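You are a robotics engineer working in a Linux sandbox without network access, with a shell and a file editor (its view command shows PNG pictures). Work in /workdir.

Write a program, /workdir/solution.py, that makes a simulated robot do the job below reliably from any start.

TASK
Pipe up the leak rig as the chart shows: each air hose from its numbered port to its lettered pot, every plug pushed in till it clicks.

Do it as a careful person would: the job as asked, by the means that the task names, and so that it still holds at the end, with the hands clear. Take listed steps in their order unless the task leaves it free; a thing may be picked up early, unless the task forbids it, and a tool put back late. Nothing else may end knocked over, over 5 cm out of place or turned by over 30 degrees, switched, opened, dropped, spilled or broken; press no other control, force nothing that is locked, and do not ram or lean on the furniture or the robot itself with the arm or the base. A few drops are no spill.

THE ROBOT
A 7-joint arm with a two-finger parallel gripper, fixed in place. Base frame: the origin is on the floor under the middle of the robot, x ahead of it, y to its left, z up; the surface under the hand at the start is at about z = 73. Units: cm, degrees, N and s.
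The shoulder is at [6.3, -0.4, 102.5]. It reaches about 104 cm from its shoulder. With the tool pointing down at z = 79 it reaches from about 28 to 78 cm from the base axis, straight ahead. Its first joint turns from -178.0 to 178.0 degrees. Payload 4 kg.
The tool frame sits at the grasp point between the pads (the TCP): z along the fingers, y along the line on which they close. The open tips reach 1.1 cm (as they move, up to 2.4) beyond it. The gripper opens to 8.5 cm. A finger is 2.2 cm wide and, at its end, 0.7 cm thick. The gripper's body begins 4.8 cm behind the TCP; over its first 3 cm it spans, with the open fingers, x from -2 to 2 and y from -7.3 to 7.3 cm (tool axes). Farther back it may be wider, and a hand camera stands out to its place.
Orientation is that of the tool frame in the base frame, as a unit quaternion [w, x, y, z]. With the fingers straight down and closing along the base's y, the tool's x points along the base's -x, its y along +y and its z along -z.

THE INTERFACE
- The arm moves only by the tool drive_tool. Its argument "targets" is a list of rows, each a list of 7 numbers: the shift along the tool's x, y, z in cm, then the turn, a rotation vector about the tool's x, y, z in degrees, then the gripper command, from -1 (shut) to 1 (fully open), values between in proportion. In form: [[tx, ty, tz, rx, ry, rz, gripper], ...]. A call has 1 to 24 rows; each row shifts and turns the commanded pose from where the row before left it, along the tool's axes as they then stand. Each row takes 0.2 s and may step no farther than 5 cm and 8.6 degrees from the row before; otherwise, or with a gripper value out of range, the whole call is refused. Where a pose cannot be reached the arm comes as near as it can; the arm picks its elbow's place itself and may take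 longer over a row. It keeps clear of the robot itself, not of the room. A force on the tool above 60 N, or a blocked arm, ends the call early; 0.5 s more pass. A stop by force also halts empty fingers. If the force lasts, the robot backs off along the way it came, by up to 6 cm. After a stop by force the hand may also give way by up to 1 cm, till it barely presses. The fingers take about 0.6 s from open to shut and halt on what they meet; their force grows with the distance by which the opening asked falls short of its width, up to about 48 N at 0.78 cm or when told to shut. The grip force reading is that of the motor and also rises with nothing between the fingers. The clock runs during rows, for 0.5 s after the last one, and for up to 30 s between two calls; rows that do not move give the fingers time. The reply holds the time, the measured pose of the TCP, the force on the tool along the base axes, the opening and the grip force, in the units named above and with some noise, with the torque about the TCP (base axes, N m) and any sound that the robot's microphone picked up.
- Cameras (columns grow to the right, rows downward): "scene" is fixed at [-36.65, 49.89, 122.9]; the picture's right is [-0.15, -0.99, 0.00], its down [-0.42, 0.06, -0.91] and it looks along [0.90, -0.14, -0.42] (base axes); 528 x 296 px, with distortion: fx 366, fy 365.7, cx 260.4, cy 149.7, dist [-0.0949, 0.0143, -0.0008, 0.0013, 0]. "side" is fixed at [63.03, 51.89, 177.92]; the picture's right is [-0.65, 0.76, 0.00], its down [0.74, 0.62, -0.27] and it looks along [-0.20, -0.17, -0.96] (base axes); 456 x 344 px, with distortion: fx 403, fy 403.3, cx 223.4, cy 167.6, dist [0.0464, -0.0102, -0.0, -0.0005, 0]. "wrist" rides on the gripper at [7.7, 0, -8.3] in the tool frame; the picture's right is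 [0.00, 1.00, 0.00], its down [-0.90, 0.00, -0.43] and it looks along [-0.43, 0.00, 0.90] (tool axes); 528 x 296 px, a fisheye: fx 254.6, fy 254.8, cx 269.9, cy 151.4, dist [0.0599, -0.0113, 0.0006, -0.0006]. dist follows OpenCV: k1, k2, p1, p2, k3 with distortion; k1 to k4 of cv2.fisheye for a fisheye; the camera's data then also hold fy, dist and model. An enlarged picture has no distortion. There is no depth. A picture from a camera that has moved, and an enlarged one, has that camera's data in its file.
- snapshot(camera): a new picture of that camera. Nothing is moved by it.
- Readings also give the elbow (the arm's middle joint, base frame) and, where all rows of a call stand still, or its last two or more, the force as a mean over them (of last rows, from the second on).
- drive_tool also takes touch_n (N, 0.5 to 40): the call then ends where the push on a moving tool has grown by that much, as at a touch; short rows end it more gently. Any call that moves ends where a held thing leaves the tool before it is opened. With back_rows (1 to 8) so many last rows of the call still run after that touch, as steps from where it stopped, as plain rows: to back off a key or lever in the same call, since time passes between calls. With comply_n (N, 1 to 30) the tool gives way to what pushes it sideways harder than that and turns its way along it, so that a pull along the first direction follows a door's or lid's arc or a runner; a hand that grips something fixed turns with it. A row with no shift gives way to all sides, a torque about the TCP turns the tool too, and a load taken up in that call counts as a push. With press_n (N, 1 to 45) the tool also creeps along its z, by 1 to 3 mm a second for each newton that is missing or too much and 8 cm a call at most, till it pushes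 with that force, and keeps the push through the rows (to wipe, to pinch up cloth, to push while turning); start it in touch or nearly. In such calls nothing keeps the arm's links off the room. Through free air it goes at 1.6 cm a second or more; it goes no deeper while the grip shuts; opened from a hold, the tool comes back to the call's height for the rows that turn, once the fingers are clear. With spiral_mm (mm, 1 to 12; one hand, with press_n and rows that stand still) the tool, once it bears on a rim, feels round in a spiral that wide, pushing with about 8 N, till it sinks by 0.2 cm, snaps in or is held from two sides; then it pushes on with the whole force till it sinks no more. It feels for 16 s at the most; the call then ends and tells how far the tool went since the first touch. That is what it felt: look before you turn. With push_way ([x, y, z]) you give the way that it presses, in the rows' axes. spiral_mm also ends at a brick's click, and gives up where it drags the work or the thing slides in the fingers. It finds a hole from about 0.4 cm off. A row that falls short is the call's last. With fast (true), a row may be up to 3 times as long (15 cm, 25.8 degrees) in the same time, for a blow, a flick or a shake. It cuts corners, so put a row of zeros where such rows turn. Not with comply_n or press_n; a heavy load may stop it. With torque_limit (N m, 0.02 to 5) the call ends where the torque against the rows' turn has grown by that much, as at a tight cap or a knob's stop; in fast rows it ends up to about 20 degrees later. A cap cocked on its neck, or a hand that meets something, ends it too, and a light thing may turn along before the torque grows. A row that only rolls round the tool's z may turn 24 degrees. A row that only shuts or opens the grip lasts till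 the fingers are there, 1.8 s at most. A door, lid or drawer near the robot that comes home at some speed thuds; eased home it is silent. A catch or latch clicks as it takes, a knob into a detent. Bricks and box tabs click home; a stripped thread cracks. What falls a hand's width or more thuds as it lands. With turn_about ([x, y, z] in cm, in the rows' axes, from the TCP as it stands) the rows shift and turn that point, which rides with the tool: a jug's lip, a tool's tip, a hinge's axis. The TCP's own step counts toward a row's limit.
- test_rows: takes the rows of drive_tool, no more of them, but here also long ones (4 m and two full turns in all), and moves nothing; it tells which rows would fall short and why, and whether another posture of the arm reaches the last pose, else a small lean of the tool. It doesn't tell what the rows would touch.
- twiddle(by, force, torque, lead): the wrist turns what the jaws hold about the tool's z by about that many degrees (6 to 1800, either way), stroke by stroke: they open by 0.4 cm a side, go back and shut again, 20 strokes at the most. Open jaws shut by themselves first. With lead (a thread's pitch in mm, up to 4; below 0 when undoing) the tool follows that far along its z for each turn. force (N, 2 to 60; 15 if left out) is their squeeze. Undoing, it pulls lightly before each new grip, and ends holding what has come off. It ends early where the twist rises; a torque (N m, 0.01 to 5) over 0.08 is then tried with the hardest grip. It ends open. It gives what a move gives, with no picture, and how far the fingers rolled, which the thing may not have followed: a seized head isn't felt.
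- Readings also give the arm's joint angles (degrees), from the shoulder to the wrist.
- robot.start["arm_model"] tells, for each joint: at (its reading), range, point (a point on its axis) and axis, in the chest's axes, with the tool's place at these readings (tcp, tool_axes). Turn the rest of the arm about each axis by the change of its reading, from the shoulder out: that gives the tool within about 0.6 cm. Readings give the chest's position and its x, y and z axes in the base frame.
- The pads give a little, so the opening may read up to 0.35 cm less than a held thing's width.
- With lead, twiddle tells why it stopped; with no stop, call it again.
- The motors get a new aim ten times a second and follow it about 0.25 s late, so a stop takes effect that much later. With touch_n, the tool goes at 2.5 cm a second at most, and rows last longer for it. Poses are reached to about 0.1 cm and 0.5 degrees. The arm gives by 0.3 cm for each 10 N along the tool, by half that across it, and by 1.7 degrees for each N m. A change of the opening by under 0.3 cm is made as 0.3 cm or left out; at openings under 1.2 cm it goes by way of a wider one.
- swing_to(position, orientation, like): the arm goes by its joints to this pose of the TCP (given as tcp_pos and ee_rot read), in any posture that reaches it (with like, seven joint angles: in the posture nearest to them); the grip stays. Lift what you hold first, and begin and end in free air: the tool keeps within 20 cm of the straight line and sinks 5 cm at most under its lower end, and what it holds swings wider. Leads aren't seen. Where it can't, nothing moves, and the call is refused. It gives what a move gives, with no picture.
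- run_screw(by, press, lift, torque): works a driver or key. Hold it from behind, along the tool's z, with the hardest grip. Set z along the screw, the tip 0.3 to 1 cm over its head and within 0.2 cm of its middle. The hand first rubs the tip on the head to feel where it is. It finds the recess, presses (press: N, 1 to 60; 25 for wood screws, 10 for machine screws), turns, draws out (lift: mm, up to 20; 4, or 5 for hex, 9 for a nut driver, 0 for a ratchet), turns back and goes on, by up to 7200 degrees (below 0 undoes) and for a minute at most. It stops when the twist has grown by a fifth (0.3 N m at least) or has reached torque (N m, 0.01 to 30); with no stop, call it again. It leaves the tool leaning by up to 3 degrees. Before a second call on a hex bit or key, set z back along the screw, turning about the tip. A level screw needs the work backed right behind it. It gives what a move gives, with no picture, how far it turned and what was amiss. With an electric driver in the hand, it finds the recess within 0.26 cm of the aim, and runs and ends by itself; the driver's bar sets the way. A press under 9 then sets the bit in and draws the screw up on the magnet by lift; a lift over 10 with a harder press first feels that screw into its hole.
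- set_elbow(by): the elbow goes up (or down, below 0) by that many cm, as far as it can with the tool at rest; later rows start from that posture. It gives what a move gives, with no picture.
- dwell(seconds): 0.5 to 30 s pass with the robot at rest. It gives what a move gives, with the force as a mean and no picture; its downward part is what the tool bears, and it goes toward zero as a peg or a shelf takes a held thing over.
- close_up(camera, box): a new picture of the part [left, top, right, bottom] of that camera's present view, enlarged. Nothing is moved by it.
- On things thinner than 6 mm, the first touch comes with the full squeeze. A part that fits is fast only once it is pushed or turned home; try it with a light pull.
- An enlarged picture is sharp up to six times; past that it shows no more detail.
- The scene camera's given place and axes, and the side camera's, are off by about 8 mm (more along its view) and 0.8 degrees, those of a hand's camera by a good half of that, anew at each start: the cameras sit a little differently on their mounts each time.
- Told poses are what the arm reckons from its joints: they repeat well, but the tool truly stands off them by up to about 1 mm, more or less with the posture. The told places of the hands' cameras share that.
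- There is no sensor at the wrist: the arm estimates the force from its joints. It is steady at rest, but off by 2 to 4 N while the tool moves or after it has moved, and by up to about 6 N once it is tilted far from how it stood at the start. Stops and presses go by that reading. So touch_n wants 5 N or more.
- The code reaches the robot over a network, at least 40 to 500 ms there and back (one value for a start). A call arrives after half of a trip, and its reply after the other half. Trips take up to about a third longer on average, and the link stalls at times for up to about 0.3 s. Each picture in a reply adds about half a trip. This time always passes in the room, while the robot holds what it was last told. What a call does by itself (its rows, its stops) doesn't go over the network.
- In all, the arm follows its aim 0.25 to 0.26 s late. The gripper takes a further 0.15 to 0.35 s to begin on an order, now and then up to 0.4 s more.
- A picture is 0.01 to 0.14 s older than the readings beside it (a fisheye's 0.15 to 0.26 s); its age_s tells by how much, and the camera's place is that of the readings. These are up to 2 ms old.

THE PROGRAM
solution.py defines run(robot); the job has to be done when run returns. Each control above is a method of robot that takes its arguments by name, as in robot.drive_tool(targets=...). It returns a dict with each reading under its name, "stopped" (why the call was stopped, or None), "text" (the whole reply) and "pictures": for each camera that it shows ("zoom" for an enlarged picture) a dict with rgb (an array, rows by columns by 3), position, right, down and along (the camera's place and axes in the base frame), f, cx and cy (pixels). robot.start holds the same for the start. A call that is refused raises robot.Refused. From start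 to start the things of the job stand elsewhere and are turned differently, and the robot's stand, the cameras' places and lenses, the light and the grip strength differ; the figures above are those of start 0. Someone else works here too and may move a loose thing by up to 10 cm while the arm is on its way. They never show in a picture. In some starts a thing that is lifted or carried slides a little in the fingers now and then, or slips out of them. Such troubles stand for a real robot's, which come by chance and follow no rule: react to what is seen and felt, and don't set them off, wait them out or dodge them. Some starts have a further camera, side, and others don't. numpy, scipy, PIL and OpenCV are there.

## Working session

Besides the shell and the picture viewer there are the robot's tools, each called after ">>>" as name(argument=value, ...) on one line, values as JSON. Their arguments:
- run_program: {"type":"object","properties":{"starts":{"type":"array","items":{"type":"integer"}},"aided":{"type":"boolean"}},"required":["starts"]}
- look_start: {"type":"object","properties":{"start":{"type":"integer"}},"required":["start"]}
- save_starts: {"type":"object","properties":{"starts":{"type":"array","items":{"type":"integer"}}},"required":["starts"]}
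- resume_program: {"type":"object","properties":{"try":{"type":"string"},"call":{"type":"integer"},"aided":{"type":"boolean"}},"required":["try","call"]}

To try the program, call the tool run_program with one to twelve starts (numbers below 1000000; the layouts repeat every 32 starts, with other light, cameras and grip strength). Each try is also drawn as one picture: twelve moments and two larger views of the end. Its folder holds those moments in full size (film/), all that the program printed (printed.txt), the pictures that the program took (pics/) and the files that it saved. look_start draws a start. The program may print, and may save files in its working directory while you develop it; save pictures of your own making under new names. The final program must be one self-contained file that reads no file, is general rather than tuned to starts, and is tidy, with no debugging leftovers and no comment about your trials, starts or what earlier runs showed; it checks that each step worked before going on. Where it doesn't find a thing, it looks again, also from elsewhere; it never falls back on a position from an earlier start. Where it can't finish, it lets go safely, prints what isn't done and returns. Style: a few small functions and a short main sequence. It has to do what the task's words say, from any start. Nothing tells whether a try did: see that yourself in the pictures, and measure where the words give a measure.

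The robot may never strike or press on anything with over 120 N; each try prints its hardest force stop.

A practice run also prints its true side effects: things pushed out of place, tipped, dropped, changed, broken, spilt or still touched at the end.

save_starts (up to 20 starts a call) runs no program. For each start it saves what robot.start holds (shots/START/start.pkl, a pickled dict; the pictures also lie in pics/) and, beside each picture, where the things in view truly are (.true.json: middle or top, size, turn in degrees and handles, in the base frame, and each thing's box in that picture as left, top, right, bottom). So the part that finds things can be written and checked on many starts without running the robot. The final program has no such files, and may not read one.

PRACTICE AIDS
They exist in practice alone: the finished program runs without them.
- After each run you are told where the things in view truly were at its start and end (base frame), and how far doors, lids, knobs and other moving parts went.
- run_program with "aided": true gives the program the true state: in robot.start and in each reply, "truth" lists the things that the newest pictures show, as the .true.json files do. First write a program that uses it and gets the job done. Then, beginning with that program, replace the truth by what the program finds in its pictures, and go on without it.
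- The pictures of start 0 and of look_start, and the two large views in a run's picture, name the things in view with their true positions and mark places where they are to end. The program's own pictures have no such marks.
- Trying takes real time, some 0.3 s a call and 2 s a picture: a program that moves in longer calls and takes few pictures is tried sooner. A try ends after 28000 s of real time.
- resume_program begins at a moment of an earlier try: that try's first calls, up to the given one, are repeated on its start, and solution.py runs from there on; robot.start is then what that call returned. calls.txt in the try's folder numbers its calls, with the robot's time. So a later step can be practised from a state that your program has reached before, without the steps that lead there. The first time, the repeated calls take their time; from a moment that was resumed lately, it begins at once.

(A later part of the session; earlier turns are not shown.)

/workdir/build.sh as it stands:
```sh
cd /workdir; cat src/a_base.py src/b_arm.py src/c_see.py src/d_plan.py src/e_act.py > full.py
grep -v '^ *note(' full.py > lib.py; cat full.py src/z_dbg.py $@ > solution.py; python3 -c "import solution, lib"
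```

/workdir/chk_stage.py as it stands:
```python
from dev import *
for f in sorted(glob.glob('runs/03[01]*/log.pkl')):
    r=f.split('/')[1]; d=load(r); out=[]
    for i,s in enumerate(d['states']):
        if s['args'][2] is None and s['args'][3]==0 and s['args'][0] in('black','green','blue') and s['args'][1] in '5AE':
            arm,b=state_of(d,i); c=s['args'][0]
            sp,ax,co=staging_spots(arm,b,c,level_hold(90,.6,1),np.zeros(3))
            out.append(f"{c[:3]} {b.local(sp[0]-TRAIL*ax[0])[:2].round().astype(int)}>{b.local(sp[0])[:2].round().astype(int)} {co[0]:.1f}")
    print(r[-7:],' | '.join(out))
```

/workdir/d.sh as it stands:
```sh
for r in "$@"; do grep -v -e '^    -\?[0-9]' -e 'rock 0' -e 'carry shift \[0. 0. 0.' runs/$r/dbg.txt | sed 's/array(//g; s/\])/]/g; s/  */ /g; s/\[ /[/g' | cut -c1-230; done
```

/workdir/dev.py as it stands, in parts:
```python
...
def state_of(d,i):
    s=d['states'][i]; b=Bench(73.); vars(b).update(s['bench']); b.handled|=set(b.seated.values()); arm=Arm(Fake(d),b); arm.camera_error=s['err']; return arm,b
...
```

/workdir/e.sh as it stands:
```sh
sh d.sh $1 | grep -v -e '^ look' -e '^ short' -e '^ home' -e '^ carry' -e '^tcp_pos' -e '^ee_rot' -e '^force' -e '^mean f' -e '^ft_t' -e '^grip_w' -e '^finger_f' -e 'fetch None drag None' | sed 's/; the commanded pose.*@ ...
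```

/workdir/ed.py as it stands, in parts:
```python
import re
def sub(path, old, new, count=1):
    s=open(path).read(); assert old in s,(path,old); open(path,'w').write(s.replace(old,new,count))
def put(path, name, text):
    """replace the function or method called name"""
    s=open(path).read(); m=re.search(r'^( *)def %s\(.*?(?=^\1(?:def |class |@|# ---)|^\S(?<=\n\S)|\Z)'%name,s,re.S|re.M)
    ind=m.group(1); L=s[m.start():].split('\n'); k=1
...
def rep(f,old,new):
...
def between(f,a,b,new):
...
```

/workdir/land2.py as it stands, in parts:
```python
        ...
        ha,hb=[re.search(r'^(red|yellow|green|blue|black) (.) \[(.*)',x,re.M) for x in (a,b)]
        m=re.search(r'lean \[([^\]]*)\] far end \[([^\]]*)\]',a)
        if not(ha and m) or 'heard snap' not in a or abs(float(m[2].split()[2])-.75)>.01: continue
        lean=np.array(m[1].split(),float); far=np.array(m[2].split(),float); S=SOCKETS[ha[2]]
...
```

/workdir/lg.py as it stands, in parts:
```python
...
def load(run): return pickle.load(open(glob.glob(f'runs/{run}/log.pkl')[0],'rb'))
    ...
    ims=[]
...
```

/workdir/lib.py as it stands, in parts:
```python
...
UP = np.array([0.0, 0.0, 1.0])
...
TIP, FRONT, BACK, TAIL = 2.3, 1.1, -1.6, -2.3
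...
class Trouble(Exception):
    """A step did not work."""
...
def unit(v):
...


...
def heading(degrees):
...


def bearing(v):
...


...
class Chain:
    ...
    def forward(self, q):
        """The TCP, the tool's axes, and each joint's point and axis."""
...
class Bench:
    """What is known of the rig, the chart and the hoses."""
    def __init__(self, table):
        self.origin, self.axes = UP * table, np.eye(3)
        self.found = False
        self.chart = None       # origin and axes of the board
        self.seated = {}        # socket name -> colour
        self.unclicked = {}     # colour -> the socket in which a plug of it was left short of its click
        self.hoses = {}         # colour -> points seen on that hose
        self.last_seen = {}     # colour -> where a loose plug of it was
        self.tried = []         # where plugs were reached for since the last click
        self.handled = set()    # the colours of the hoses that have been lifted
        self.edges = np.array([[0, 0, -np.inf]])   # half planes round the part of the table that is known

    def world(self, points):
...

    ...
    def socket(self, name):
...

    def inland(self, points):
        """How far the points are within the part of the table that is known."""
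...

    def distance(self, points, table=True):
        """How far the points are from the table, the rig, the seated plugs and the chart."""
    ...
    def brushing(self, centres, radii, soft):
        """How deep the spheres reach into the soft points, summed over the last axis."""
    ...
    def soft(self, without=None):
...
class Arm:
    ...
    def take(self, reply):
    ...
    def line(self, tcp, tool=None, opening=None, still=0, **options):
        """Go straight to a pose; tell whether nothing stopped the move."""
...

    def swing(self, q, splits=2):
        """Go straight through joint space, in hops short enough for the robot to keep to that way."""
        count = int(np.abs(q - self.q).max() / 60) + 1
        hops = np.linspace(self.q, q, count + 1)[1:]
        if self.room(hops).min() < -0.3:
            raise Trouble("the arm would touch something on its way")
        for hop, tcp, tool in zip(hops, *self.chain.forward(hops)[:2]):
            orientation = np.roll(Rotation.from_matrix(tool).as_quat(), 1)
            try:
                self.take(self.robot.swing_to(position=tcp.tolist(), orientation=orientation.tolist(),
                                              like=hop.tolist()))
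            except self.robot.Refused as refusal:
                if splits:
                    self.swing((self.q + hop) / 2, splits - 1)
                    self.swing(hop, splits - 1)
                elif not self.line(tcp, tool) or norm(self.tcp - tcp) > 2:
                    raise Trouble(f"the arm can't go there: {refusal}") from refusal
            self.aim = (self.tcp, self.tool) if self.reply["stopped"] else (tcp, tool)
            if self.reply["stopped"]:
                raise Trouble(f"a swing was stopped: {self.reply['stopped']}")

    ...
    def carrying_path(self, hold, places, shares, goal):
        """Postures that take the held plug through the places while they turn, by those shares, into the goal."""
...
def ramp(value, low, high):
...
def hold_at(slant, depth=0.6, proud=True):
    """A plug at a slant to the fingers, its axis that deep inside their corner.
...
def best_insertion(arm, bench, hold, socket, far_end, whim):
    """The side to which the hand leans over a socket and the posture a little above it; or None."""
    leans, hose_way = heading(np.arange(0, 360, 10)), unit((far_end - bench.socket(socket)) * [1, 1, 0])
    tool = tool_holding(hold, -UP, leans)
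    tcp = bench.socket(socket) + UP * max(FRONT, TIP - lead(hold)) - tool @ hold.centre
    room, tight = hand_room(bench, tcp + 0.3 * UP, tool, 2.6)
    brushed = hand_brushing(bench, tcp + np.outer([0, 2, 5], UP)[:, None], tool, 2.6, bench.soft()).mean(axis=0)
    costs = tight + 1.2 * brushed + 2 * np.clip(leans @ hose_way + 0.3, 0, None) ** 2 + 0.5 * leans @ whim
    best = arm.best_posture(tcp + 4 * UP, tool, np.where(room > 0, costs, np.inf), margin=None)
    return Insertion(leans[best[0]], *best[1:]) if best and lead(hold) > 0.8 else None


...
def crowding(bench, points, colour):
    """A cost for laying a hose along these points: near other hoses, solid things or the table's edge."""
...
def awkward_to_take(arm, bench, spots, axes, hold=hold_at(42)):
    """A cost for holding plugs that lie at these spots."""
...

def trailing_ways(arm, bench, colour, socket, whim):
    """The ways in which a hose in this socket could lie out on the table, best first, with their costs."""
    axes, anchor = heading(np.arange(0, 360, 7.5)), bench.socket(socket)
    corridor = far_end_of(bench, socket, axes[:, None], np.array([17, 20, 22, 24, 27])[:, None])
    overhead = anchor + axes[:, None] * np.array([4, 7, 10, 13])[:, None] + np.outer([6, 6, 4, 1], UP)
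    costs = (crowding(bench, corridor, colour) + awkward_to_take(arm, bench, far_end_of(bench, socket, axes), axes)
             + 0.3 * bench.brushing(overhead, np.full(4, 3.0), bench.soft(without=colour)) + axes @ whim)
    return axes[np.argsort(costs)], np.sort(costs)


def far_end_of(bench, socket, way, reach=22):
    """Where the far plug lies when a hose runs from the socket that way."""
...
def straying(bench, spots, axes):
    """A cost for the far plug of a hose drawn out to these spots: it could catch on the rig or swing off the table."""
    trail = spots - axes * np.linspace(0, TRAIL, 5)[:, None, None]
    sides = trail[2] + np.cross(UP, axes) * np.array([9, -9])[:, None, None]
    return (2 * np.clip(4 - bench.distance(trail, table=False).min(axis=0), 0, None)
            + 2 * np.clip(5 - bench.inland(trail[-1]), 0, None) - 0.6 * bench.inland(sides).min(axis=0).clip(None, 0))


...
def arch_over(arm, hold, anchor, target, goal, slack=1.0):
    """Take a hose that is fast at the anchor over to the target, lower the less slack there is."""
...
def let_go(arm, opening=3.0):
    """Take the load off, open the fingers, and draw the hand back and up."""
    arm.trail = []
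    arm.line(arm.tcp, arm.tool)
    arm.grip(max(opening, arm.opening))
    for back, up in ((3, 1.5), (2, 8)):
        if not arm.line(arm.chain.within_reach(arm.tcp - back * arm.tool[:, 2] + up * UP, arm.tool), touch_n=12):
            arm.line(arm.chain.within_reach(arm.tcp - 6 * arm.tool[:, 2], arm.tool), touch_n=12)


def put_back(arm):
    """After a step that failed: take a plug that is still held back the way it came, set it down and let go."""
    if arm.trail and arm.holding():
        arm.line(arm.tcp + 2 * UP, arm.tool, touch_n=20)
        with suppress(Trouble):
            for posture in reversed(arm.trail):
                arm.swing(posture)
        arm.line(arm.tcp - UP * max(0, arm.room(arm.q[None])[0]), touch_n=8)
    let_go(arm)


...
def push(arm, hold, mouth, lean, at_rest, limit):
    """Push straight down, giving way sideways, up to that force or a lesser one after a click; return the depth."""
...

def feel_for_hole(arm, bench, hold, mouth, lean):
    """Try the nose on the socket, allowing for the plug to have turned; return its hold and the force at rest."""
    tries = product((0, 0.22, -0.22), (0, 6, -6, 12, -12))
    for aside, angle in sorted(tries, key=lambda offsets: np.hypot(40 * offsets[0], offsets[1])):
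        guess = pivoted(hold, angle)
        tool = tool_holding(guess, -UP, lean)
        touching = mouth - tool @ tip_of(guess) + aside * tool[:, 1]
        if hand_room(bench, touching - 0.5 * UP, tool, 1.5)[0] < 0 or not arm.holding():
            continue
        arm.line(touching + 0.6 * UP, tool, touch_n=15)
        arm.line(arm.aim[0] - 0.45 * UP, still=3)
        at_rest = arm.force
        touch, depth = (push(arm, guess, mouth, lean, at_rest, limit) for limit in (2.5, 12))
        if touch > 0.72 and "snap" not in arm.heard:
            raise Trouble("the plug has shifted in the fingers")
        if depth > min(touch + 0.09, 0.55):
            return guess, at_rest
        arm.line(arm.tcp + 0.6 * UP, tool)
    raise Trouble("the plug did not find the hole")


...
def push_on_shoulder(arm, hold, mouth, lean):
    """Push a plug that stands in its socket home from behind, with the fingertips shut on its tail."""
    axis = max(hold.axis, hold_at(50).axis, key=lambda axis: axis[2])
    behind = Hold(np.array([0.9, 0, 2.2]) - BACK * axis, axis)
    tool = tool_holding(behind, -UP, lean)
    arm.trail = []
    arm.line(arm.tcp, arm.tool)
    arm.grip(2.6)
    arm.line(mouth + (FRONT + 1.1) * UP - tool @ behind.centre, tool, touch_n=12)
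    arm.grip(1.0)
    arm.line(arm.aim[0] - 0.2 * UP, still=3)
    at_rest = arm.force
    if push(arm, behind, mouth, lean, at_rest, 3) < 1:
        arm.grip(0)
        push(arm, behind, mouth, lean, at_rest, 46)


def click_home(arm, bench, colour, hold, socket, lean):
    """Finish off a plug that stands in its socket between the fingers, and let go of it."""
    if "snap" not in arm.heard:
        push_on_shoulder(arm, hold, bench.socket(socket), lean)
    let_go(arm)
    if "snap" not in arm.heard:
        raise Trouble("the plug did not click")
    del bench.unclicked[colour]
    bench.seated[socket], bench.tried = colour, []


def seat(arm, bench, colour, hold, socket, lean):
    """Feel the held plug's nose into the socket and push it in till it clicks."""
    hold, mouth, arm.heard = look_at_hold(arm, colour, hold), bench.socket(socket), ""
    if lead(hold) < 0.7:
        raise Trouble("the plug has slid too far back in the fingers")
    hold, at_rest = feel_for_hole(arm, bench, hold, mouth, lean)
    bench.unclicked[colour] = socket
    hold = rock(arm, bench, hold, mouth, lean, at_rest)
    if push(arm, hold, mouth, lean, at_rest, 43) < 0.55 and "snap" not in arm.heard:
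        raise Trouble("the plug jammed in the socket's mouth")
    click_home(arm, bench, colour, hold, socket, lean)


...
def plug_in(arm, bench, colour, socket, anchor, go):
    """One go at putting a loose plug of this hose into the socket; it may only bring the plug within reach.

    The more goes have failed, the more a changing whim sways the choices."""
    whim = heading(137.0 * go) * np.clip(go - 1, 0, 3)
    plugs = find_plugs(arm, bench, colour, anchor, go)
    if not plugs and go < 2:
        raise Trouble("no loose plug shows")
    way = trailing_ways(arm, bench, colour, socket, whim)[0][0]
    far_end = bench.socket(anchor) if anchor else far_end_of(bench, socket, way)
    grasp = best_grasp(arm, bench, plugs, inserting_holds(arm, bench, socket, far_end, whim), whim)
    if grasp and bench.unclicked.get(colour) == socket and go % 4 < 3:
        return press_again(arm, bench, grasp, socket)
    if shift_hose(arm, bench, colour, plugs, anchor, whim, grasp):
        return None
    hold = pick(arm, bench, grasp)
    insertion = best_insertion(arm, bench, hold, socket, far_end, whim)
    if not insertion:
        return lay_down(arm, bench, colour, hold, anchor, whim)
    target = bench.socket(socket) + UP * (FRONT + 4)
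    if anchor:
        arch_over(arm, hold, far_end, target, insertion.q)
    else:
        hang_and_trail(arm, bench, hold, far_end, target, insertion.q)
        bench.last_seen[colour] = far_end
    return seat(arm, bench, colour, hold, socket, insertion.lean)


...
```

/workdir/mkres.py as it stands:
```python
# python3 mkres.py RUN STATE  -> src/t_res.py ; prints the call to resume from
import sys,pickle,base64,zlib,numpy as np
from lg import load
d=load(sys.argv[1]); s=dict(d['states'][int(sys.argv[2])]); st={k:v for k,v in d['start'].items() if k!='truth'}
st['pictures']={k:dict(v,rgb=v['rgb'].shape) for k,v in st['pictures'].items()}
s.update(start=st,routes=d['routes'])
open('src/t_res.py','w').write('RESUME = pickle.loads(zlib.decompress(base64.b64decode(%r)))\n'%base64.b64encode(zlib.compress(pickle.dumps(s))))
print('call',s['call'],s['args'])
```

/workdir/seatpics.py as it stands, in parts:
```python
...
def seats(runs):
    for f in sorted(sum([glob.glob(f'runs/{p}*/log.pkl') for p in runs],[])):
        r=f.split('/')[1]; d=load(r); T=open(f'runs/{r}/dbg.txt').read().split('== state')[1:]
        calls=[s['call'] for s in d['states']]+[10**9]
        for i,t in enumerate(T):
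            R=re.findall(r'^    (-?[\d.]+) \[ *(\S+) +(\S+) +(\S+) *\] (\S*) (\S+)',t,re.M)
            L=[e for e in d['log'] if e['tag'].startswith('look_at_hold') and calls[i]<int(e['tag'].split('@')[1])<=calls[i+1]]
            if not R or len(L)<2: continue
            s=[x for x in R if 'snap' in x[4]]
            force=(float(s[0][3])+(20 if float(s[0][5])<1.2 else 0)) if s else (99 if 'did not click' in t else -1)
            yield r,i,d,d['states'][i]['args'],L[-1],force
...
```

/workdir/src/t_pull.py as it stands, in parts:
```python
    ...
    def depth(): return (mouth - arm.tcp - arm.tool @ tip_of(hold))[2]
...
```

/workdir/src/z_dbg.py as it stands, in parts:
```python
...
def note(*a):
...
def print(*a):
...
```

```bash
cd /workdir && cp -r src old/src_032 && python3 - <<'E'
from ed import *
rep(A,'''        self.handled = set() ''','''        self.stalled = []       # the hand's leans with which a plug stuck since the last click
        self.handled = set() ''')
rep(B,'''    def swing(self, q, splits=2):''','''    def circle(self, radius):
        """Take the shut hand once round a small level circle about where it is aimed."""
        path = np.pad(radius * heading(np.arange(0, 361, 45)), ((1, 3), (0, 0)))
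        rows = [[*step @ self.aim[1], 0, 0, 0, -1] for step in np.diff(path, axis=0)]
        self.take(self.robot.drive_tool(targets=np.array(rows).tolist()))
        if self.reply["stopped"]:
            self.aim = self.tcp, self.tool

    def swing(self, q, splits=2):''')
rep(D,'''    costs = tight + 1.2 * brushed + 2 * np.clip(leans @ hose_way + 0.3, 0, None) ** 2 + 0.5 * leans @ whim
''','''    costs = (tight + 1.2 * brushed + 2 * np.clip(leans @ hose_way + 0.3, 0, None) ** 2 + 0.5 * leans @ whim
             + sum(2 * ramp(leans @ lean, 0.75, 1) for lean in bench.stalled))
''')
rep(D,'''    costs = (crowding(bench, corridor, colour) + awkward_to_take(arm, bench, far_end_of(bench, socket, axes), axes)
             + 0.3 * bench.brushing(overhead, np.full(4, 3.0), bench.soft(without=colour)) + axes @ whim)
''','''    spots = far_end_of(bench, socket, axes)
    costs = (crowding(bench, corridor, colour) + awkward_to_take(arm, bench, spots, axes) + overboard(bench, spots, axes)
             + 0.3 * bench.brushing(overhead, np.full(4, 3.0), bench.soft(without=colour)) + axes @ whim)
''')
rep(D,'''def trailing_ways(''','''def overboard(bench, spots, axes):
    """A cost for a plug that trails at these spots: it could swing sideways off the table."""
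    sides = spots + np.cross(UP, axes) * np.array([9, -9])[:, None, None]
    beyond = np.clip(-bench.inland(sides).min(axis=0), 0, None)
    return beyond * (0.3 + 0.08 * beyond)


def trailing_ways(''')
rep(D,'''    sides = trail[2] + np.cross(UP, axes) * np.array([9, -9])[:, None, None]
''','')
rep(D,'''- 0.6 * bench.inland(sides).min(axis=0).clip(None, 0))''','''+ overboard(bench, trail[2], axes))''')
rep(Ee,'''def feel_for_hole(''','''def push_home(arm, hold, mouth, lean, at_rest):
    """Push ever harder till it clicks, circling the hand in between to free a nose that binds; return the depth."""
    for limit in (29, 33):
        push(arm, hold, mouth, lean, at_rest, limit)
        if "snap" not in arm.heard:
            note("   circle")
            arm.circle(0.5)
    return push(arm, hold, mouth, lean, at_rest, 44)


def feel_for_hole(''')
rep(Ee,"        push(arm, behind, mouth, lean, at_rest, 46)","        push_home(arm, behind, mouth, lean, at_rest)")
rep(Ee,"bench.seated[socket], bench.tried = colour, []","bench.seated[socket], bench.tried, bench.stalled = colour, [], []")
rep(Ee,'''    """Feel the held plug's nose into the socket and push it in till it clicks."""''','''    """Feel the held plug's nose into the socket and push it in till it clicks.

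    A plug that sticks may have a hose under its barrel, so at first it is taken out again."""''')
rep(Ee,'''    if push(arm, hold, mouth, lean, at_rest, 43) < 0.55 and "snap" not in arm.heard:
        raise Trouble("the plug jammed in the socket's mouth")
''','''    depth = push_home(arm, hold, mouth, lean, at_rest)
    if "snap" not in arm.heard and (depth < 0.55 or not bench.stalled):
        bench.stalled.append(lean)
        raise Trouble("the plug stuck short of its click")
''')
rep(Ee,'''        arm.line(arm.tcp + 2 * UP, arm.tool, touch_n=20)
''','''        arm.line(arm.tcp, arm.tool)
        arm.line(arm.tcp + 3 * UP, arm.tool, touch_n=25)
''')
rep(Ee,"== socket and go % 4 < 3:","== socket and go % 2:")
E
sh build.sh; awk 'length>120' lib.py; cat > chk_trail.py <<'E'
from dev import *
import lib
rows={}
for f in sorted(glob.glob('runs/03[12]*/log.pkl')):
    r=f.split('/')[1]; d=load(r)
    for i,s in enumerate(d['states']):
        c,so,an,go=s['args']
        if an is None and go==0:
            arm,b=state_of(d,i); w=trailing_ways(arm,b,c,so,np.zeros(3))[0][0]
            ob=lib.overboard; lib.overboard=lambda *a:0; w0=trailing_ways(arm,b,c,so,np.zeros(3))[0][0]; lib.overboard=ob
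            rows.setdefault(c+so,[]).append(f"{bearing(w0@b.axes):.0f}>{bearing(w@b.axes):.0f}")
for k,v in rows.items(): print(k,*v)
E
python3 chk_trail.py; python3 chk_stage.py | head -24
```

```text
    costs = (crowding(bench, corridor, colour) + awkward_to_take(arm, bench, spots, axes) + overboard(bench, spots, axes)
yellowD -30>-30 -22>-22 -30>-30 -29>-29 -22>-22 -22>-22 -30>-30 -23>-23 -31>-31 -23>-23 -30>-30 -22>-22 -22>-22 -38>-38 -30>-30 -23>-23 -22>-22 -30>-30 -39>-39 -23>-23 -38>-38 -30>-22 -38>-38 -29>-29
black5 -7>8 -7>8 15>15 1>8 8>8 15>15 0>8 7>22 7>22 22>22 -0>7 15>15 30>30 -8>-0 15>15 15>15 8>15 0>0 -16>-16 7>29 -23>-0 15>23 -8>-0 8>8
red1 -180>150 -165>135 180>180 -164>151 150>150 -180>143 -172>120 -173>-173 -158>149 150>150 142>142 -165>158 143>143 142>142 143>143 180>142 -172>-180 -180>-180 179>179 179>142 135>135 143>143 157>157 -172>-172
greenA -180>-157 -157>-157 -135>-143 -179>-172 -165>-165 173>-172 -172>-172 180>-173 172>-158 180>-165 180>-173 -172>-172 -165>-165 -143>-143 -172>-165 180>-165 -180>-165 173>-135 -129>-129 -173>-166 180>180 173>-180 172>-173 -164>-157
blueE -15>-30 -22>-22 -38>-30 -37>-29 -15>-15 15>8 -7>-30 -8>-8 -16>-16 22>-23 -8>-30 8>-15 15>0 -23>-30 -30>-30 -23>-23 -30>-22 -7>-45 -31>-46 -16>-16 -53>-53 -15>-22 -23>-38 -29>-29
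blackC 172>-173
_start1 bla [21 -3]>[33  9] 1.4 | gre [-26   1]>[-36  15] 1.4 | blu [-22   2]>[-36  12] 0.7
start10 bla [22  4]>[36 -6] 0.6 | gre [21 -4]>[36  3] 0.8 | blu [26 -3]>[33 12] 0.6
start14 bla [-28   0]>[-21  15] 3.8 | gre [-20   2]>[-36   6] 2.4 | blu [-20   2]>[-36   6] 1.4
_start3 bla [20  1]>[36 -3] 1.2 | gre [20  1]>[36 -3] 1.6 | blu [20  1]>[36 -3] 1.6
_start5 bla [20  4]>[36  0] 4.7 | gre [-19   2]>[-36   0] 5.5 | blu [21  2]>[36  9] 2.7
_start9 bla [19 -1]>[36  0] 4.8 | gre [19 -1]>[36  0] 4.8 | blu [21 -1]>[36  6] 2.1
art1008 bla [20  1]>[36 -3] 3.7 | gre [20  1]>[36 -3] 4.4 | blu [22  2]>[39  3] 2.6
art1009 bla [22  7]>[36 -3] 1.2 | gre [-31   3]>[-24  18] 0.9 | blu [-29  -4]>[-33  12] 0.7
art1011 bla [21 -1]>[36  6] 2.3 | gre [-26  -2]>[-36  12] 1.2 | blu [-24   9]>[-36  -3] 0.5
art1012 bla [23  4]>[39  0] 1.9 | gre [-22   2]>[-39   0] 2.2 | blu [-22   2]>[-39   0] 0.9
art1013 bla [20  1]>[36 -3] 3.1 | gre [20  1]>[36 -3] 3.1 | blu [20  1]>[36 -3] 3.1
art1015 bla [21 -1]>[36  6] 1.5 | gre [20  1]>[36 -3] 4.1 | blu [19  1]>[36  3] 4.2
art1016 bla [23  4]>[39  0] 1.4 | gre [23  4]>[39  0] 2.3 | blu [24 -1]>[39  6] 2.0
art1017 bla [21 -1]>[36  6] 1.4 | gre [23  7]>[39  3] 1.7 | blu [-22  -4]>[-36   6] 0.8
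art1019 bla [-21   1]>[-36  -6] 5.9 | gre [-21   1]>[-36  -6] 2.3 | blu [-21   1]>[-36  -6] 2.1
art1020 bla [21 -1]>[36  6] 1.6 | gre [21 -1]>[36  6] 2.0 | blu [21 -1]>[36  6] 2.0
art1022 bla [-22  -5]>[-21  12] 2.3 | gre [-22  -4]>[-36   6] 1.7 | blu [-22  -4]>[-36   6] 0.8
art1023 bla [22  7]>[36 -3] 1.9 | gre [-20  -1]>[-36   3] 2.0 | blu [-31  -3]>[-24  12] 0.7
```

```bash
cd /workdir && python3 - <<'E'
from ed import *
between(D,'def overboard(','def trailing_ways(','''def overboard(bench, spots):
    """A cost for a plug that trails at these spots: it could swing off the front of the table."""
    return 0.15 * bench.inland(spots - 6 * bench.axes[:, 1]).clip(None, 0) ** 2


''')
rep(D,"+ overboard(bench, spots, axes)\n","+ overboard(bench, spots)\n")
rep(D,'''    return (2 * np.clip(4 - bench.distance(trail''','''    sides = trail[2] + np.cross(UP, axes) * np.array([9, -9])[:, None, None]
    return (2 * np.clip(4 - bench.distance(trail''')
rep(D,'''+ overboard(bench, trail[2], axes))''','''- 0.6 * bench.inland(sides).min(axis=0).clip(None, 0))''')
E
sh build.sh; awk 'length>120' lib.py; python3 chk_trail.py; diff old/src_032/d_plan.py src/d_plan.py
```

```text
yellowD -30>-30 -22>-22 -30>-30 -29>-29 -22>-22 -22>-22 -30>-30 -23>-23 -31>-31 -23>-23 -30>-30 -22>-22 -22>-22 -38>-38 -30>-30 -23>-23 -22>-22 -30>-30 -39>-39 -23>-23 -38>-38 -30>-30 -38>-38 -29>-29
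black5 -7>0 -7>0 15>15 1>1 8>8 15>15 0>0 7>22 7>22 22>22 -0>7 15>15 30>30 -8>-0 15>15 15>15 8>8 0>-7 -16>-16 7>14 -23>-15 15>15 -8>-0 8>8
red1 -180>-180 -165>-172 180>180 -164>-164 150>150 -180>-180 -172>-172 -173>-173 -158>149 150>150 142>142 -165>-172 143>143 142>142 143>143 180>142 -172>-180 -180>-180 179>179 179>142 135>135 143>143 157>157 -172>-172
greenA -180>-180 -157>-157 -135>-135 -179>-179 -165>-165 173>173 -172>-172 180>180 172>172 180>180 180>180 -172>-172 -165>-165 -143>-143 -172>-172 180>180 -180>-180 173>173 -129>-136 -173>-173 180>180 173>173 172>172 -164>-164
blueE -15>-15 -22>-22 -38>-38 -37>-37 -15>-15 15>15 -7>-7 -8>-8 -16>-16 22>22 -8>-8 8>8 15>15 -23>-23 -30>-30 -23>-23 -30>-7 -7>-7 -31>-31 -16>-16 -53>-53 -15>-15 -23>-23 -29>-29
blackC 172>172
59c59,60
<     costs = tight + 1.2 * brushed + 2 * np.clip(leans @ hose_way + 0.3, 0, None) ** 2 + 0.5 * leans @ whim
---
>     costs = (tight + 1.2 * brushed + 2 * np.clip(leans @ hose_way + 0.3, 0, None) ** 2 + 0.5 * leans @ whim
>              + sum(2 * ramp(leans @ lean, 0.75, 1) for lean in bench.stalled))
158a160,164
> def overboard(bench, spots):
>     """A cost for a plug that trails at these spots: it could swing off the front of the table."""
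>     return 0.15 * bench.inland(spots - 6 * bench.axes[:, 1]).clip(None, 0) ** 2
> 
> 
164c170,171
<     costs = (crowding(bench, corridor, colour) + awkward_to_take(arm, bench, far_end_of(bench, socket, axes), axes)
---
>     spots = far_end_of(bench, socket, axes)
>     costs = (crowding(bench, corridor, colour) + awkward_to_take(arm, bench, spots, axes) + overboard(bench, spots)
```

```bash
cd /workdir && cat > chk_t2.py <<'E'
from dev import *
import re
rows=[]
for f in sorted(glob.glob('runs/03[012]*/log.pkl')):
    r=f.split('/')[1]; d=load(r); T=open(f'runs/{r}/dbg.txt').read().replace('array(','').split('== state')[1:]
    for i,(a,c) in enumerate(zip(T,T[1:])):
        s=d['states'][i]; m=re.search(r'lean \[([^\]]*)\] far end \[([^\]]*)\]',a)
        if s['args'][2] or not m or 'heard snap' not in a: continue
        b=Bench(73.); vars(b).update(s['bench']); far=np.array(m[2].split(),float)
        h=re.search(r'^(red|yellow|green|blue|black) (.) \[\(\[([^\]]*)\]',c,re.M)
        q=np.array(h[3].split(','),float) if h and h[1]==s['args'][0] else None
        def front(p):
            k=np.arange(0,40,.1); return k[np.argmax(b.inland(b.world(p)-k[:,None]*b.axes[:,1])<0)]
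        rows.append((front(far),s['args'][:2],r[-4:],far[:2],None if q is None else (q[:2],round(float(b.inland(b.world(q))),1)),round(bearing(np.array(m[1].split(),float)))))
for x in sorted(rows,key=lambda x:x[0])[:45]: print(f"{x[0]:.1f}",*x[1:])
E
python3 chk_t2.py
```

```text
1.9 ('black', '5') 1023 [33.81 -2.86] (array([25.39,  5.37]), 10.7) -145
1.9 ('red', '1') 2060 [-34.     0.37] (array([-27.99,   4.11]), 7.6) 64
2.0 ('black', '5') 2055 [34.   0.1] (array([19.04,  1.34]), 5.6) 145
2.3 ('black', '5') 1008 [33.81 -2.86] (array([31.34,  0.39]), 6.0) -165
2.3 ('black', '5') 2070 [33.79 -3.01] (array([22.75, -2.04]), 4.8) 165
2.4 ('red', '1') art5 [-34.    -0.05] (array([-26.31,   4.25]), 9.2) -115
2.5 ('black', '5') 2050 [33.81 -2.89] (array([25.84, -3.71]), 2.5) -145
2.5 ('red', '1') 2054 [-34.     0.01] (array([-19.79,  -1.36]), 4.5) -115
2.7 ('black', '5') 1012 [33.85 -2.54] (array([24.3 ,  6.96]), 9.0) -134
3.1 ('red', '1') 1008 [-34.    -0.01] (array([-18.78,  -0.26]), 5.6) -105
3.2 ('red', '1') 1012 [-33.16  -6.02] (array([-20.65,  -2.92]), 5.5) -34
3.3 ('black', '5') 1013 [33.25 -5.68] (array([22.89,  7.37]), 10.1) -125
3.4 ('red', '1') 1023 [-33.25  -5.7 ] (array([-28.21,  -1.45]), 7.5) 75
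3.5 ('red', '1') 1015 [-34.    -0.05] (array([-17.68,  -1.17]), 3.6) -95
3.5 ('black', '5') 2056 [33.26 -5.66] (array([23.07,  7.33]), 10.3) -125
3.6 ('red', '1') 2055 [-33.8   -2.97] (array([-21.4 ,  -0.84]), 5.3) -104
3.7 ('black', '5') 2061 [32.27 -8.55] None -145
3.8 ('black', '5') 2059 [33.13 -6.11] (array([22.98,  4.16]), 6.1) -126
4.0 ('black', '5') art3 [33.26 -5.65] (array([27.7 , -5.31]), 4.2) -145
4.4 ('blue', 'E') 2055 [31.1   2.09] (array([17.98,  8.49]), 9.3) -115
4.6 ('black', '5') rt10 [33.28 -5.57] (array([19.03,  4.39]), 14.1) -145
4.6 ('yellow', 'D') 1019 [24.94  1.8 ] (array([17.5 ,  8.04]), 8.4) -175
4.7 ('black', '5') 2063 [33.23  5.76] (array([26.26,  1.56]), 3.6) 155
4.8 ('blue', 'E') art1 [25.22 -4.59] (array([18.49, -0.19]), 8.6) -145
4.8 ('red', '1') 1016 [-33.79  -3.02] (array([-18.15,  -2.02]), 5.2) -95
5.0 ('black', '5') 1022 [34.   -0.02] (array([25.35, -1.5 ]), 4.3) -145
5.1 ('green', 'A') 1011 [-27.68  -2.43] (array([-20.06,  -1.3 ]), 6.1) 175
5.2 ('yellow', 'D') 2063 [25.09  2.06] (array([26.35,  6.24]), 7.7) 175
5.3 ('black', '5') 2060 [33.86  2.51] (array([22.25,  1.55]), 5.6) -156
5.4 ('black', '5') art5 [33.81  2.92] (array([23.79,  9.72]), 5.5) -125
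5.4 ('blue', 'E') 1012 [29.66 -0.12] (array([25.45, 12.85]), 3.0) -104
5.5 ('red', '1') 2074 [-33.76  -3.23] (array([-16.47,  -5.09]), 3.9) -14
5.6 ('yellow', 'D') rt14 [26.36  4.65] None -125
5.6 ('blue', 'E') 1011 [29.35 -0.53] (array([21.8, -0.3]), 6.2) 5
5.7 ('yellow', 'D') art5 [25.08  2.04] (array([24.25,  6.66]), 8.2) -175
5.7 ('yellow', 'D') 1022 [23.44 -0.4 ] (array([17.33,  6.66]), 11.4) 175
5.8 ('black', '5') art9 [33.83  2.72] (array([20.4 ,  6.61]), 8.9) -116
6.1 ('yellow', 'D') 2050 [23.44 -0.41] (array([18.17,  6.2 ]), 8.8) 165
6.2 ('blue', 'E') 2063 [33.27  7.37] (array([21.68, 20.7 ]), -3.4) 165
6.3 ('red', '1') 1017 [-33.82  -2.83] (array([-23.56,  -2.69]), 6.2) 95
6.3 ('blue', 'E') 1019 [33.19  7.08] (array([18. ,  9.5]), 6.9) -106
6.4 ('yellow', 'D') 2048 [26.33  4.6 ] (array([17.77,  9.35]), 13.1) 175
6.7 ('red', '1') art3 [-33.82   2.82] (array([-25.94,   7.  ]), 9.9) -125
7.0 ('blue', 'E') 1023 [31.06  2.01] (array([17.35, 10.13]), 10.1) -5
7.2 ('yellow', 'D') art9 [23.36 -0.51] (array([17.7 , 11.98]), 4.5) -155
```

```bash
cd /workdir && sed -i 's/bench.inland(spots - 6 \* bench.axes\[:, 1\])/bench.inland(spots - 8 * bench.axes[:, 1])/' src/d_plan.py && sh build.sh && python3 chk_trail.py; python3 mkres.py 032_start2061 1; sh build.sh src/t_res.py
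```

```text
yellowD -30>-30 -22>-22 -30>-30 -29>-29 -22>-22 -22>-22 -30>-30 -23>-23 -31>-23 -23>-23 -30>-30 -22>-22 -22>-22 -38>-38 -30>-30 -23>-23 -22>-22 -30>-30 -39>-39 -23>-23 -38>-38 -30>-22 -38>-38 -29>-29
black5 -7>8 -7>8 15>15 1>8 8>8 15>15 0>8 7>22 7>22 22>22 -0>7 15>15 30>30 -8>-0 15>15 15>15 8>8 0>0 -16>-16 7>14 -23>-0 15>23 -8>-0 8>8
red1 -180>150 -165>-172 180>180 -164>151 150>150 -180>173 -172>120 -173>-173 -158>149 150>150 142>142 -165>-172 143>143 142>142 143>143 180>142 -172>-180 -180>-180 179>179 179>142 135>135 143>143 157>157 -172>-172
greenA -180>-180 -157>-157 -135>-143 -179>-179 -165>-165 173>173 -172>-172 180>180 172>172 180>180 180>180 -172>-172 -165>-165 -143>-143 -172>-172 180>180 -180>-180 173>173 -129>-136 -173>-173 180>180 173>173 172>172 -164>-164
blueE -15>-15 -22>-22 -38>-30 -37>-7 -15>-15 15>15 -7>-7 -8>-8 -16>-8 22>22 -8>-8 8>8 15>15 -23>-23 -30>-30 -23>-23 -30>-7 -7>-7 -31>-31 -16>-16 -53>-53 -15>-7 -23>-23 -29>-29
blackC 172>172
call 138 ('yellow', '2', 'D', 0)
```

>>> resume_program(try="032_start2061", call=138)

```text
start 2061: the program ran to its end; ended at 1513 s after 724 calls; force stops 0; side effects: none; picture: runs/039_start2061/film.png
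truly, at the start (base frame, cm): air hose middle [9.8, 48.8, 73.3]; hose plug middle [15.3, 40.7, 73.7], turned 62.0 degrees; hose plug middle [18.3, 44.0, 73.7], turned 74.0 degrees; air hose middle [50.6, 2.8, 73.3]; hose plug middle [44.7, 10.6, 73.7], turned -172.0 degrees; hose plug middle [48.8, 12.4, 73.7], turned 49.0 degrees; air hose middle [16.6, 55.2, 73.3]; hose plug middle [21.7, 47.0, 73.7], turned 80.0 degrees; hose plug middle [24.8, 50.1, 73.7], turned 133.0 degrees; air hose middle [64.2, 13.4, 73.3]; hose plug middle [55.0, 16.5, 73.7], turned -174.0 degrees; hose plug middle [57.3, 20.2, 73.7], turned 71.0 degrees; air hose middle [22.9, 67.8, 73.3]; hose plug middle [27.1, 59.1, 73.7], turned 74.0 degrees; hose plug middle [30.5, 61.8, 73.7], turned 126.0 degrees; hose chart middle [52.8, 62.3, 86.3], turned -44.0 degrees
truly, at the end (base frame, cm): air hose middle [35.4, 36.3, 83.9]; hose plug middle [40.3, 43.1, 80.1], turned 107.0 degrees; hose plug middle [26.9, 38.2, 78.1], turned -174.0 degrees; air hose middle [39.1, 32.0, 81.4]; hose plug middle [48.8, 34.6, 80.1], turned -40.0 degrees; hose plug middle [31.1, 33.9, 78.1], turned 119.0 degrees; air hose middle [31.1, 38.2, 82.8]; hose plug middle [36.0, 47.4, 80.1], turned -31.0 degrees; hose plug middle [35.3, 29.7, 78.1], turned 7.0 degrees; air hose middle [43.9, 26.9, 82.4]; hose plug middle [53.0, 30.4, 80.1], turned 143.0 degrees; hose plug middle [39.6, 25.5, 78.1], turned -15.0 degrees; air hose middle [41.9, 30.6, 84.1]; hose plug middle [43.8, 21.3, 78.1], turned 169.0 degrees; hose plug middle [44.5, 38.9, 80.1], turned -72.0 degrees; hose chart middle [52.8, 62.3, 86.3], turned -44.0 degrees
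all ten plugs are home @ 849
seated D25C1BA3E4 goes 10 real 1646
```

```bash
cd /workdir && sh e.sh 039_start2061 | head -60; sed -i 's/        elif l.startswith(.   rock.)/        elif l.startswith("   circle"): out+=" O"\n&/' pushes.py; python3 pushes.py 039
```

```text
== state 0 call 138 t=277 real=219
yellow 2 [([26.02, 4.69, 1.63], [0.64, -0.72, -0.28], 1.0)] (42, 3.4, 0.01, [0.5, -0.8], 1.0, 5.1, [31., 61., 0., 67., 27., 73., -137.])
 lean [-0.9 0.43 0. ] far end [6. 13. 6.05] [63. 56. -18. 76. 35. 91. 18.] 1.1
 rock 5
 heard snap @ 193
 !! refused swing_to it found no way there; nothing [91. 18. 32. 97. 15. 70. -120.] [113. 12. 58. 105. 12. 63. -153.]
 !! refused swing_to it found no way there; nothing [91. 18. 32. 97. 15. 70. -120.] [102. 15. 45. 101. 14. 67. -136.]
 !! refused swing_to it found no way there; nothing [95. 16. 36. 99. 15. 69. -129.] [102. 15. 45. 101. 14. 67. -136.]
 !! refused swing_to it found no way there; nothing [92. 13. 31. 101. 18. 68. -141.] [113. 12. 58. 105. 12. 63. -153.]
 !! refused swing_to it found no way there; nothing [92. 13. 31. 101. 18. 68. -141.] [103. 12. 44. 103. 15. 65. -147.]
 !! refused swing_to it found no way there; nothing [90. 11. 28. 103. 19. 66. -152.] [113. 12. 58. 105. 12. 63. -153.]
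== state 1 call 217 t=419 real=367
black 5 [([-26.04, 19.47, 0.76], [0.99, -0.11, 0.01], 0.99), ([-26.56, 15.11, 0.76], [0.99, -0.11, 0.01], 0.98)] (66, 3.4, 0.0, [0.4, -0.9], 1.0, 5.1, [80., 76., 0., 30., 18., 91., -134.])
 lean [-0.82 -0.57 0. ] far end [34. -0.14 0.75] [59. 56. -18. 137. 102. 82. -9.] 3.2
 heard snap @ 274
== state 2 call 280 t=521 real=497
black C [([24.48, -1.53, 0.81], [0.83, 0.55, -0.08], 0.94)] (66, 3.4, -0.01, [0.3, -0.9], 1.0, 3.5, [5., 43., -23., 121., 89., 25., -116.])
 lean [-0.82 -0.57 0. ] far end [12. -0. 4.05] [65. 54. -19. 105. 88. 78. 23.] 1.4
 heard snap @ 334
== state 3 call 355 t=653 real=637
red 1 [([-22.25, -1.84, 0.76], [1. , 0.04, -0.01], 1.0), ([-22.07, -6.22, 0.76], [1. , 0.04, -0. ], 1.0)] (35, 3.4, -0.0, [0.8, -0.6], 1.0, 2.8, [97., 72., 0., 62., 32., 92., -152.])
 lean [-0.58 -0.82 0. ] far end [-30.98 11.12 0.75] [87. 32. 0. 125. 71. 37. 39.] 1.9
 heard snap @ 421
== state 4 call 429 t=783 real=781
red B [([-17.15, 12.95, 1.11], [-0.84, 0.41, -0.35], 1.0)] (66, 3.4, 0.22, [0., -1.], 1.0, 4.9, [66., 47., -0., 95., 14., 27., 37.])
 lean [-1. -0.08 0. ] far end [-12. 0. 4.05] [87. 69. 16. 61. 41. 89. 48.] 2.1
 heard snap @ 480
 !! refused swing_to it found no way there; nothing [96. 16. 47. 92. 20. 78. -114.] [113. 12. 58. 105. 12. 63. -153.]
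 !! refused swing_to it found no way there; nothing [96. 16. 47. 92. 20. 78. -114.] [105. 14. 52. 98. 16. 70. -133.]
 !! refused swing_to it found no way there; nothing [96. 16. 47. 92. 20. 78. -114.] [100. 15. 50. 95. 18. 74. -124.]
 !! refused swing_to it found no way there; nothing [96. 14. 44. 95. 20. 75. -126.] [105. 14. 52. 98. 16. 70. -133.]
 !! refused swing_to it found no way there; nothing [90. 11. 33. 98. 21. 72. -139.] [113. 12. 58. 105. 12. 63. -153.]
 !! refused swing_to it found no way there; nothing [90. 11. 33. 98. 21. 72. -139.] [102. 11. 45. 101. 17. 67. -146.]
 !! refused swing_to it found no way there; nothing [92. 10. 33. 101. 20. 68. -149.] [113. 12. 58. 105. 12. 63. -153.]
== state 5 call 507 t=912 real=909
green A [([-21.9 , 2.69, 0.77], [1., -0., -0.], 1.0), ([-21.89, 7.08, 0.77], [1., -0., -0.], 0.98)] (35, 3.4, 0.0, [0.8, -0.6], 1.0, 2.7, [99., 77., 15., 51., 21., 95., -141.])
 lean [0.97 0.25 0. ] far end [-34. 13.14 0.75] [48. 53. 19. 70. -47. 82. -47.] 1.3
 heard snap @ 569
== state 6 call 577 t=1030 real=1047
green 3 [([-23.78, 23.05, 0.95], [0.2 , -0.98, 0.07], 0.71)] None
 fetch (105, 3.4, -0.11, [-0.2, -1. ], 1.0, 2.4, [62., 63., -17., 60., 30., 52., 152.]) drag None
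 lay at [-32.38 4.71 0.75] [-0.93 -0.38 0. ] 0.0 [79.09 54.56 -18.43 72.47 32.73 65.26 49.81]
== state 7 call 634 t=1144 real=1166
green 3 [([-27.37, 7.8 , 0.78], [0.99, 0.13, -0. ], 1.0)] (50, 2.0, 0.12, [0.6, -0.8], 1.0, 4.8, [90., 77., 0., 37., 27., 96., -129.])
 lean [0.82 -0.58 0. ] far end [-12. 13. 6.05] [23. 42. 22. 128. -81. 66. -12.] 3.8
 heard snap @ 688
== state 8 call 710 t=1279 real=1319
blue E [([22.22, 8.61, 0.74], [-0.97, -0.23, -0. ], 1.0), ([23.18, 4.53, 0.74], [-0.98, -0.22, -0. ], 1.0)] (50, 3.4, 0.0, [0.6, -0.8], 1.0, 3.8, [-1., 74., -16., 47., -9., 92., 143.])
 lean [1. 0.08 0. ] far end [25.28 -4.54 0.75] [7. 70. -16. 44. -25. 98. -53.] 2.8
 circle
 heard snap @ 770
== state 9 call 777 t=1390 real=1466
blue 4 [([19.17, -2.15, 1.59], [0.75, -0.23, -0.62], 0.87)] (35, 3.4, 0.0, [0.3, -1. ], 1.0, 3.2, [46., 43., 22., 109., 4., 31., -94.])
 lean [-0.82 -0.57 0. ] far end [12. 13. 6.05] [63. 30. 0. 129. 77. 35. 36.] 2.5
 circle
 heard snap @ 829
TROUBLE all ten plugs are home
runs/039_start2061/dbg.txt
yellow 2 | -0.0/1 .16/3 .24/5 .27/8 .33/10 .48/11 .48/16 .49/15 .55/19 R5 .64/18 .72/23 .73/28 1.18/28* 1.2/32* 1.2/38*
black 5 | .04/-0 .19/3 .27/5 .34/8 .52/8 .52/11 .63/14 .63/13 .72/20 .73/26 .96/28 1.2/30* 1.2/35*
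black C | .07/-1 .15/0 .2/3 .26/6 .34/9 .56/9 .57/12 .63/14 .61/15 .64/19 .72/23 .74/28 1.21/28* 1.22/29* 1.22/33*
red 1 | .05/-1 .21/0 .28/3 .41/5 .53/6 .64/9 .69/12 .75/14 .74/13 .9/17 1.23/18* 1.23/23* 1.25/30* 1.26/36*
red B | .08/1 .14/0 .33/4 .4/6 .57/6 .62/10 .67/11 .7/13 .7/14 .81/18 1.15/17* 1.24/20* 1.24/25* 1.25/30* 1.28/34*
green A | .06/0 .24/2 .31/4 .39/5 .43/8 .64/8 .68/11 .72/13 .72/12 .76/16 .82/19 .88/23 1.27/22* 1.3/26* 1.31/30* 1.32/34*
green 3 | .0/-0 .21/1 .34/3 .42/5 .49/7 .66/9 .72/12 .72/11 .77/14 .83/19 1.21/20* 1.31/22* 1.31/27* 1.33/32*
blue E | .02/0 .18/2 .22/4 .28/7 .33/9 .38/12 .39/14 .41/14 .62/16 .64/21 .68/24 .75/27 .77/31 O 1.19/23* 1.19/28* 1.19/33*
blue 4 | .05/-1 .17/1 .22/3 .29/7 .42/9 .58/10 .63/15 .61/14 .68/20 .82/24 .83/29 O 1.31/18* 1.32/25* 1.33/32* 1.42/36*
```

```bash
cd /workdir && python3 - <<'E'
from dev import *
d=load('032_start2061'); e=[e for e in d['log'] if e['tag']=='look_at_hold@165'][0]
open('src/t_wrap.py','w').write(f'''
_plug_in, FIRST = plug_in, [1]
def plug_in(arm, bench, colour, socket, anchor, go):
    if len(bench.seated) > 1: raise KeyError('experiment')
    if not FIRST: return _plug_in(arm, bench, colour, socket, anchor, go)
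    FIRST.pop(); now = arm.q, arm.tcp, arm.tool; hold = hold_at(42); arm.opening, arm.gripped = 0, arm.width
    arm.q = np.array({e['q'].tolist()}); arm.tcp, arm.tool = (v[0] for v in arm.chain.forward(arm.q[None])[:2])
    arm.carry = lambda *way: arm.trail.extend(arm.carrying_path(*way)[:-1:2])
    arch_over(arm, hold, bench.socket('D'), bench.socket(socket) + UP * (FRONT + 4), now[0]); del arm.carry
    arm.q, arm.tcp, arm.tool = now; bench.hoses.pop(colour, None)
    seat(arm, bench, colour, hold, socket, unit(-arm.tool[:, 2] * [1, 1, 0]))
''')
E
python3 mkres.py 032_start2061 1; sh build.sh src/t_res.py src/t_wrap.py
```

```text
call 138 ('yellow', '2', 'D', 0)
```

>>> resume_program(try="032_start2061", call=176)

```text
start 2061: the program ran to its end; ended at 890 s after 288 calls; force stops 0; side effects: none; picture: runs/040_start2061/film.png
truly, at the start (base frame, cm): air hose middle [9.8, 48.8, 73.3]; hose plug middle [15.3, 40.7, 73.7], turned 62.0 degrees; hose plug middle [18.3, 44.0, 73.7], turned 74.0 degrees; air hose middle [50.6, 2.8, 73.3]; hose plug middle [44.7, 10.6, 73.7], turned -172.0 degrees; hose plug middle [48.8, 12.4, 73.7], turned 49.0 degrees; air hose middle [16.6, 55.2, 73.3]; hose plug middle [21.7, 47.0, 73.7], turned 80.0 degrees; hose plug middle [24.8, 50.1, 73.7], turned 133.0 degrees; air hose middle [64.2, 13.4, 73.3]; hose plug middle [55.0, 16.5, 73.7], turned -174.0 degrees; hose plug middle [57.3, 20.2, 73.7], turned 71.0 degrees; air hose middle [22.9, 67.8, 73.3]; hose plug middle [27.1, 59.1, 73.7], turned 74.0 degrees; hose plug middle [30.5, 61.8, 73.7], turned 126.0 degrees; hose chart middle [52.8, 62.3, 86.3], turned -44.0 degrees
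truly, at the end (base frame, cm): air hose middle [9.8, 48.8, 73.3]; hose plug middle [15.3, 40.7, 73.7], turned 62.0 degrees; hose plug middle [18.3, 44.0, 73.7], turned 74.0 degrees; air hose middle [37.2, 34.0, 80.6]; hose plug middle [48.7, 34.7, 80.1], turned -41.0 degrees; hose plug middle [31.1, 34.0, 78.1], turned 170.0 degrees; air hose middle [16.6, 55.2, 73.3]; hose plug middle [21.7, 47.0, 73.7], turned 80.0 degrees; hose plug middle [24.8, 50.1, 73.7], turned 133.0 degrees; air hose middle [63.8, 14.4, 73.3]; hose plug middle [55.8, 20.0, 73.7], turned 64.0 degrees; hose plug middle [57.4, 21.0, 73.8], turned -128.0 degrees; air hose middle [22.9, 67.8, 73.3]; hose plug middle [27.1, 59.1, 73.7], turned 74.0 degrees; hose plug middle [30.5, 61.8, 73.7], turned 126.0 degrees; hose chart middle [52.8, 62.3, 86.3], turned -44.0 degrees
yellow hose, socket 2: the plug stuck short of its click @ 161
yellow hose, socket 2: the fingers met something before they were round the plug @ 223
yellow hose, socket 2: the fingers met something before they were round the plug @ 245
yellow hose, socket 2: the plug did not click @ 366
seated D2 goes 5 real 812
```

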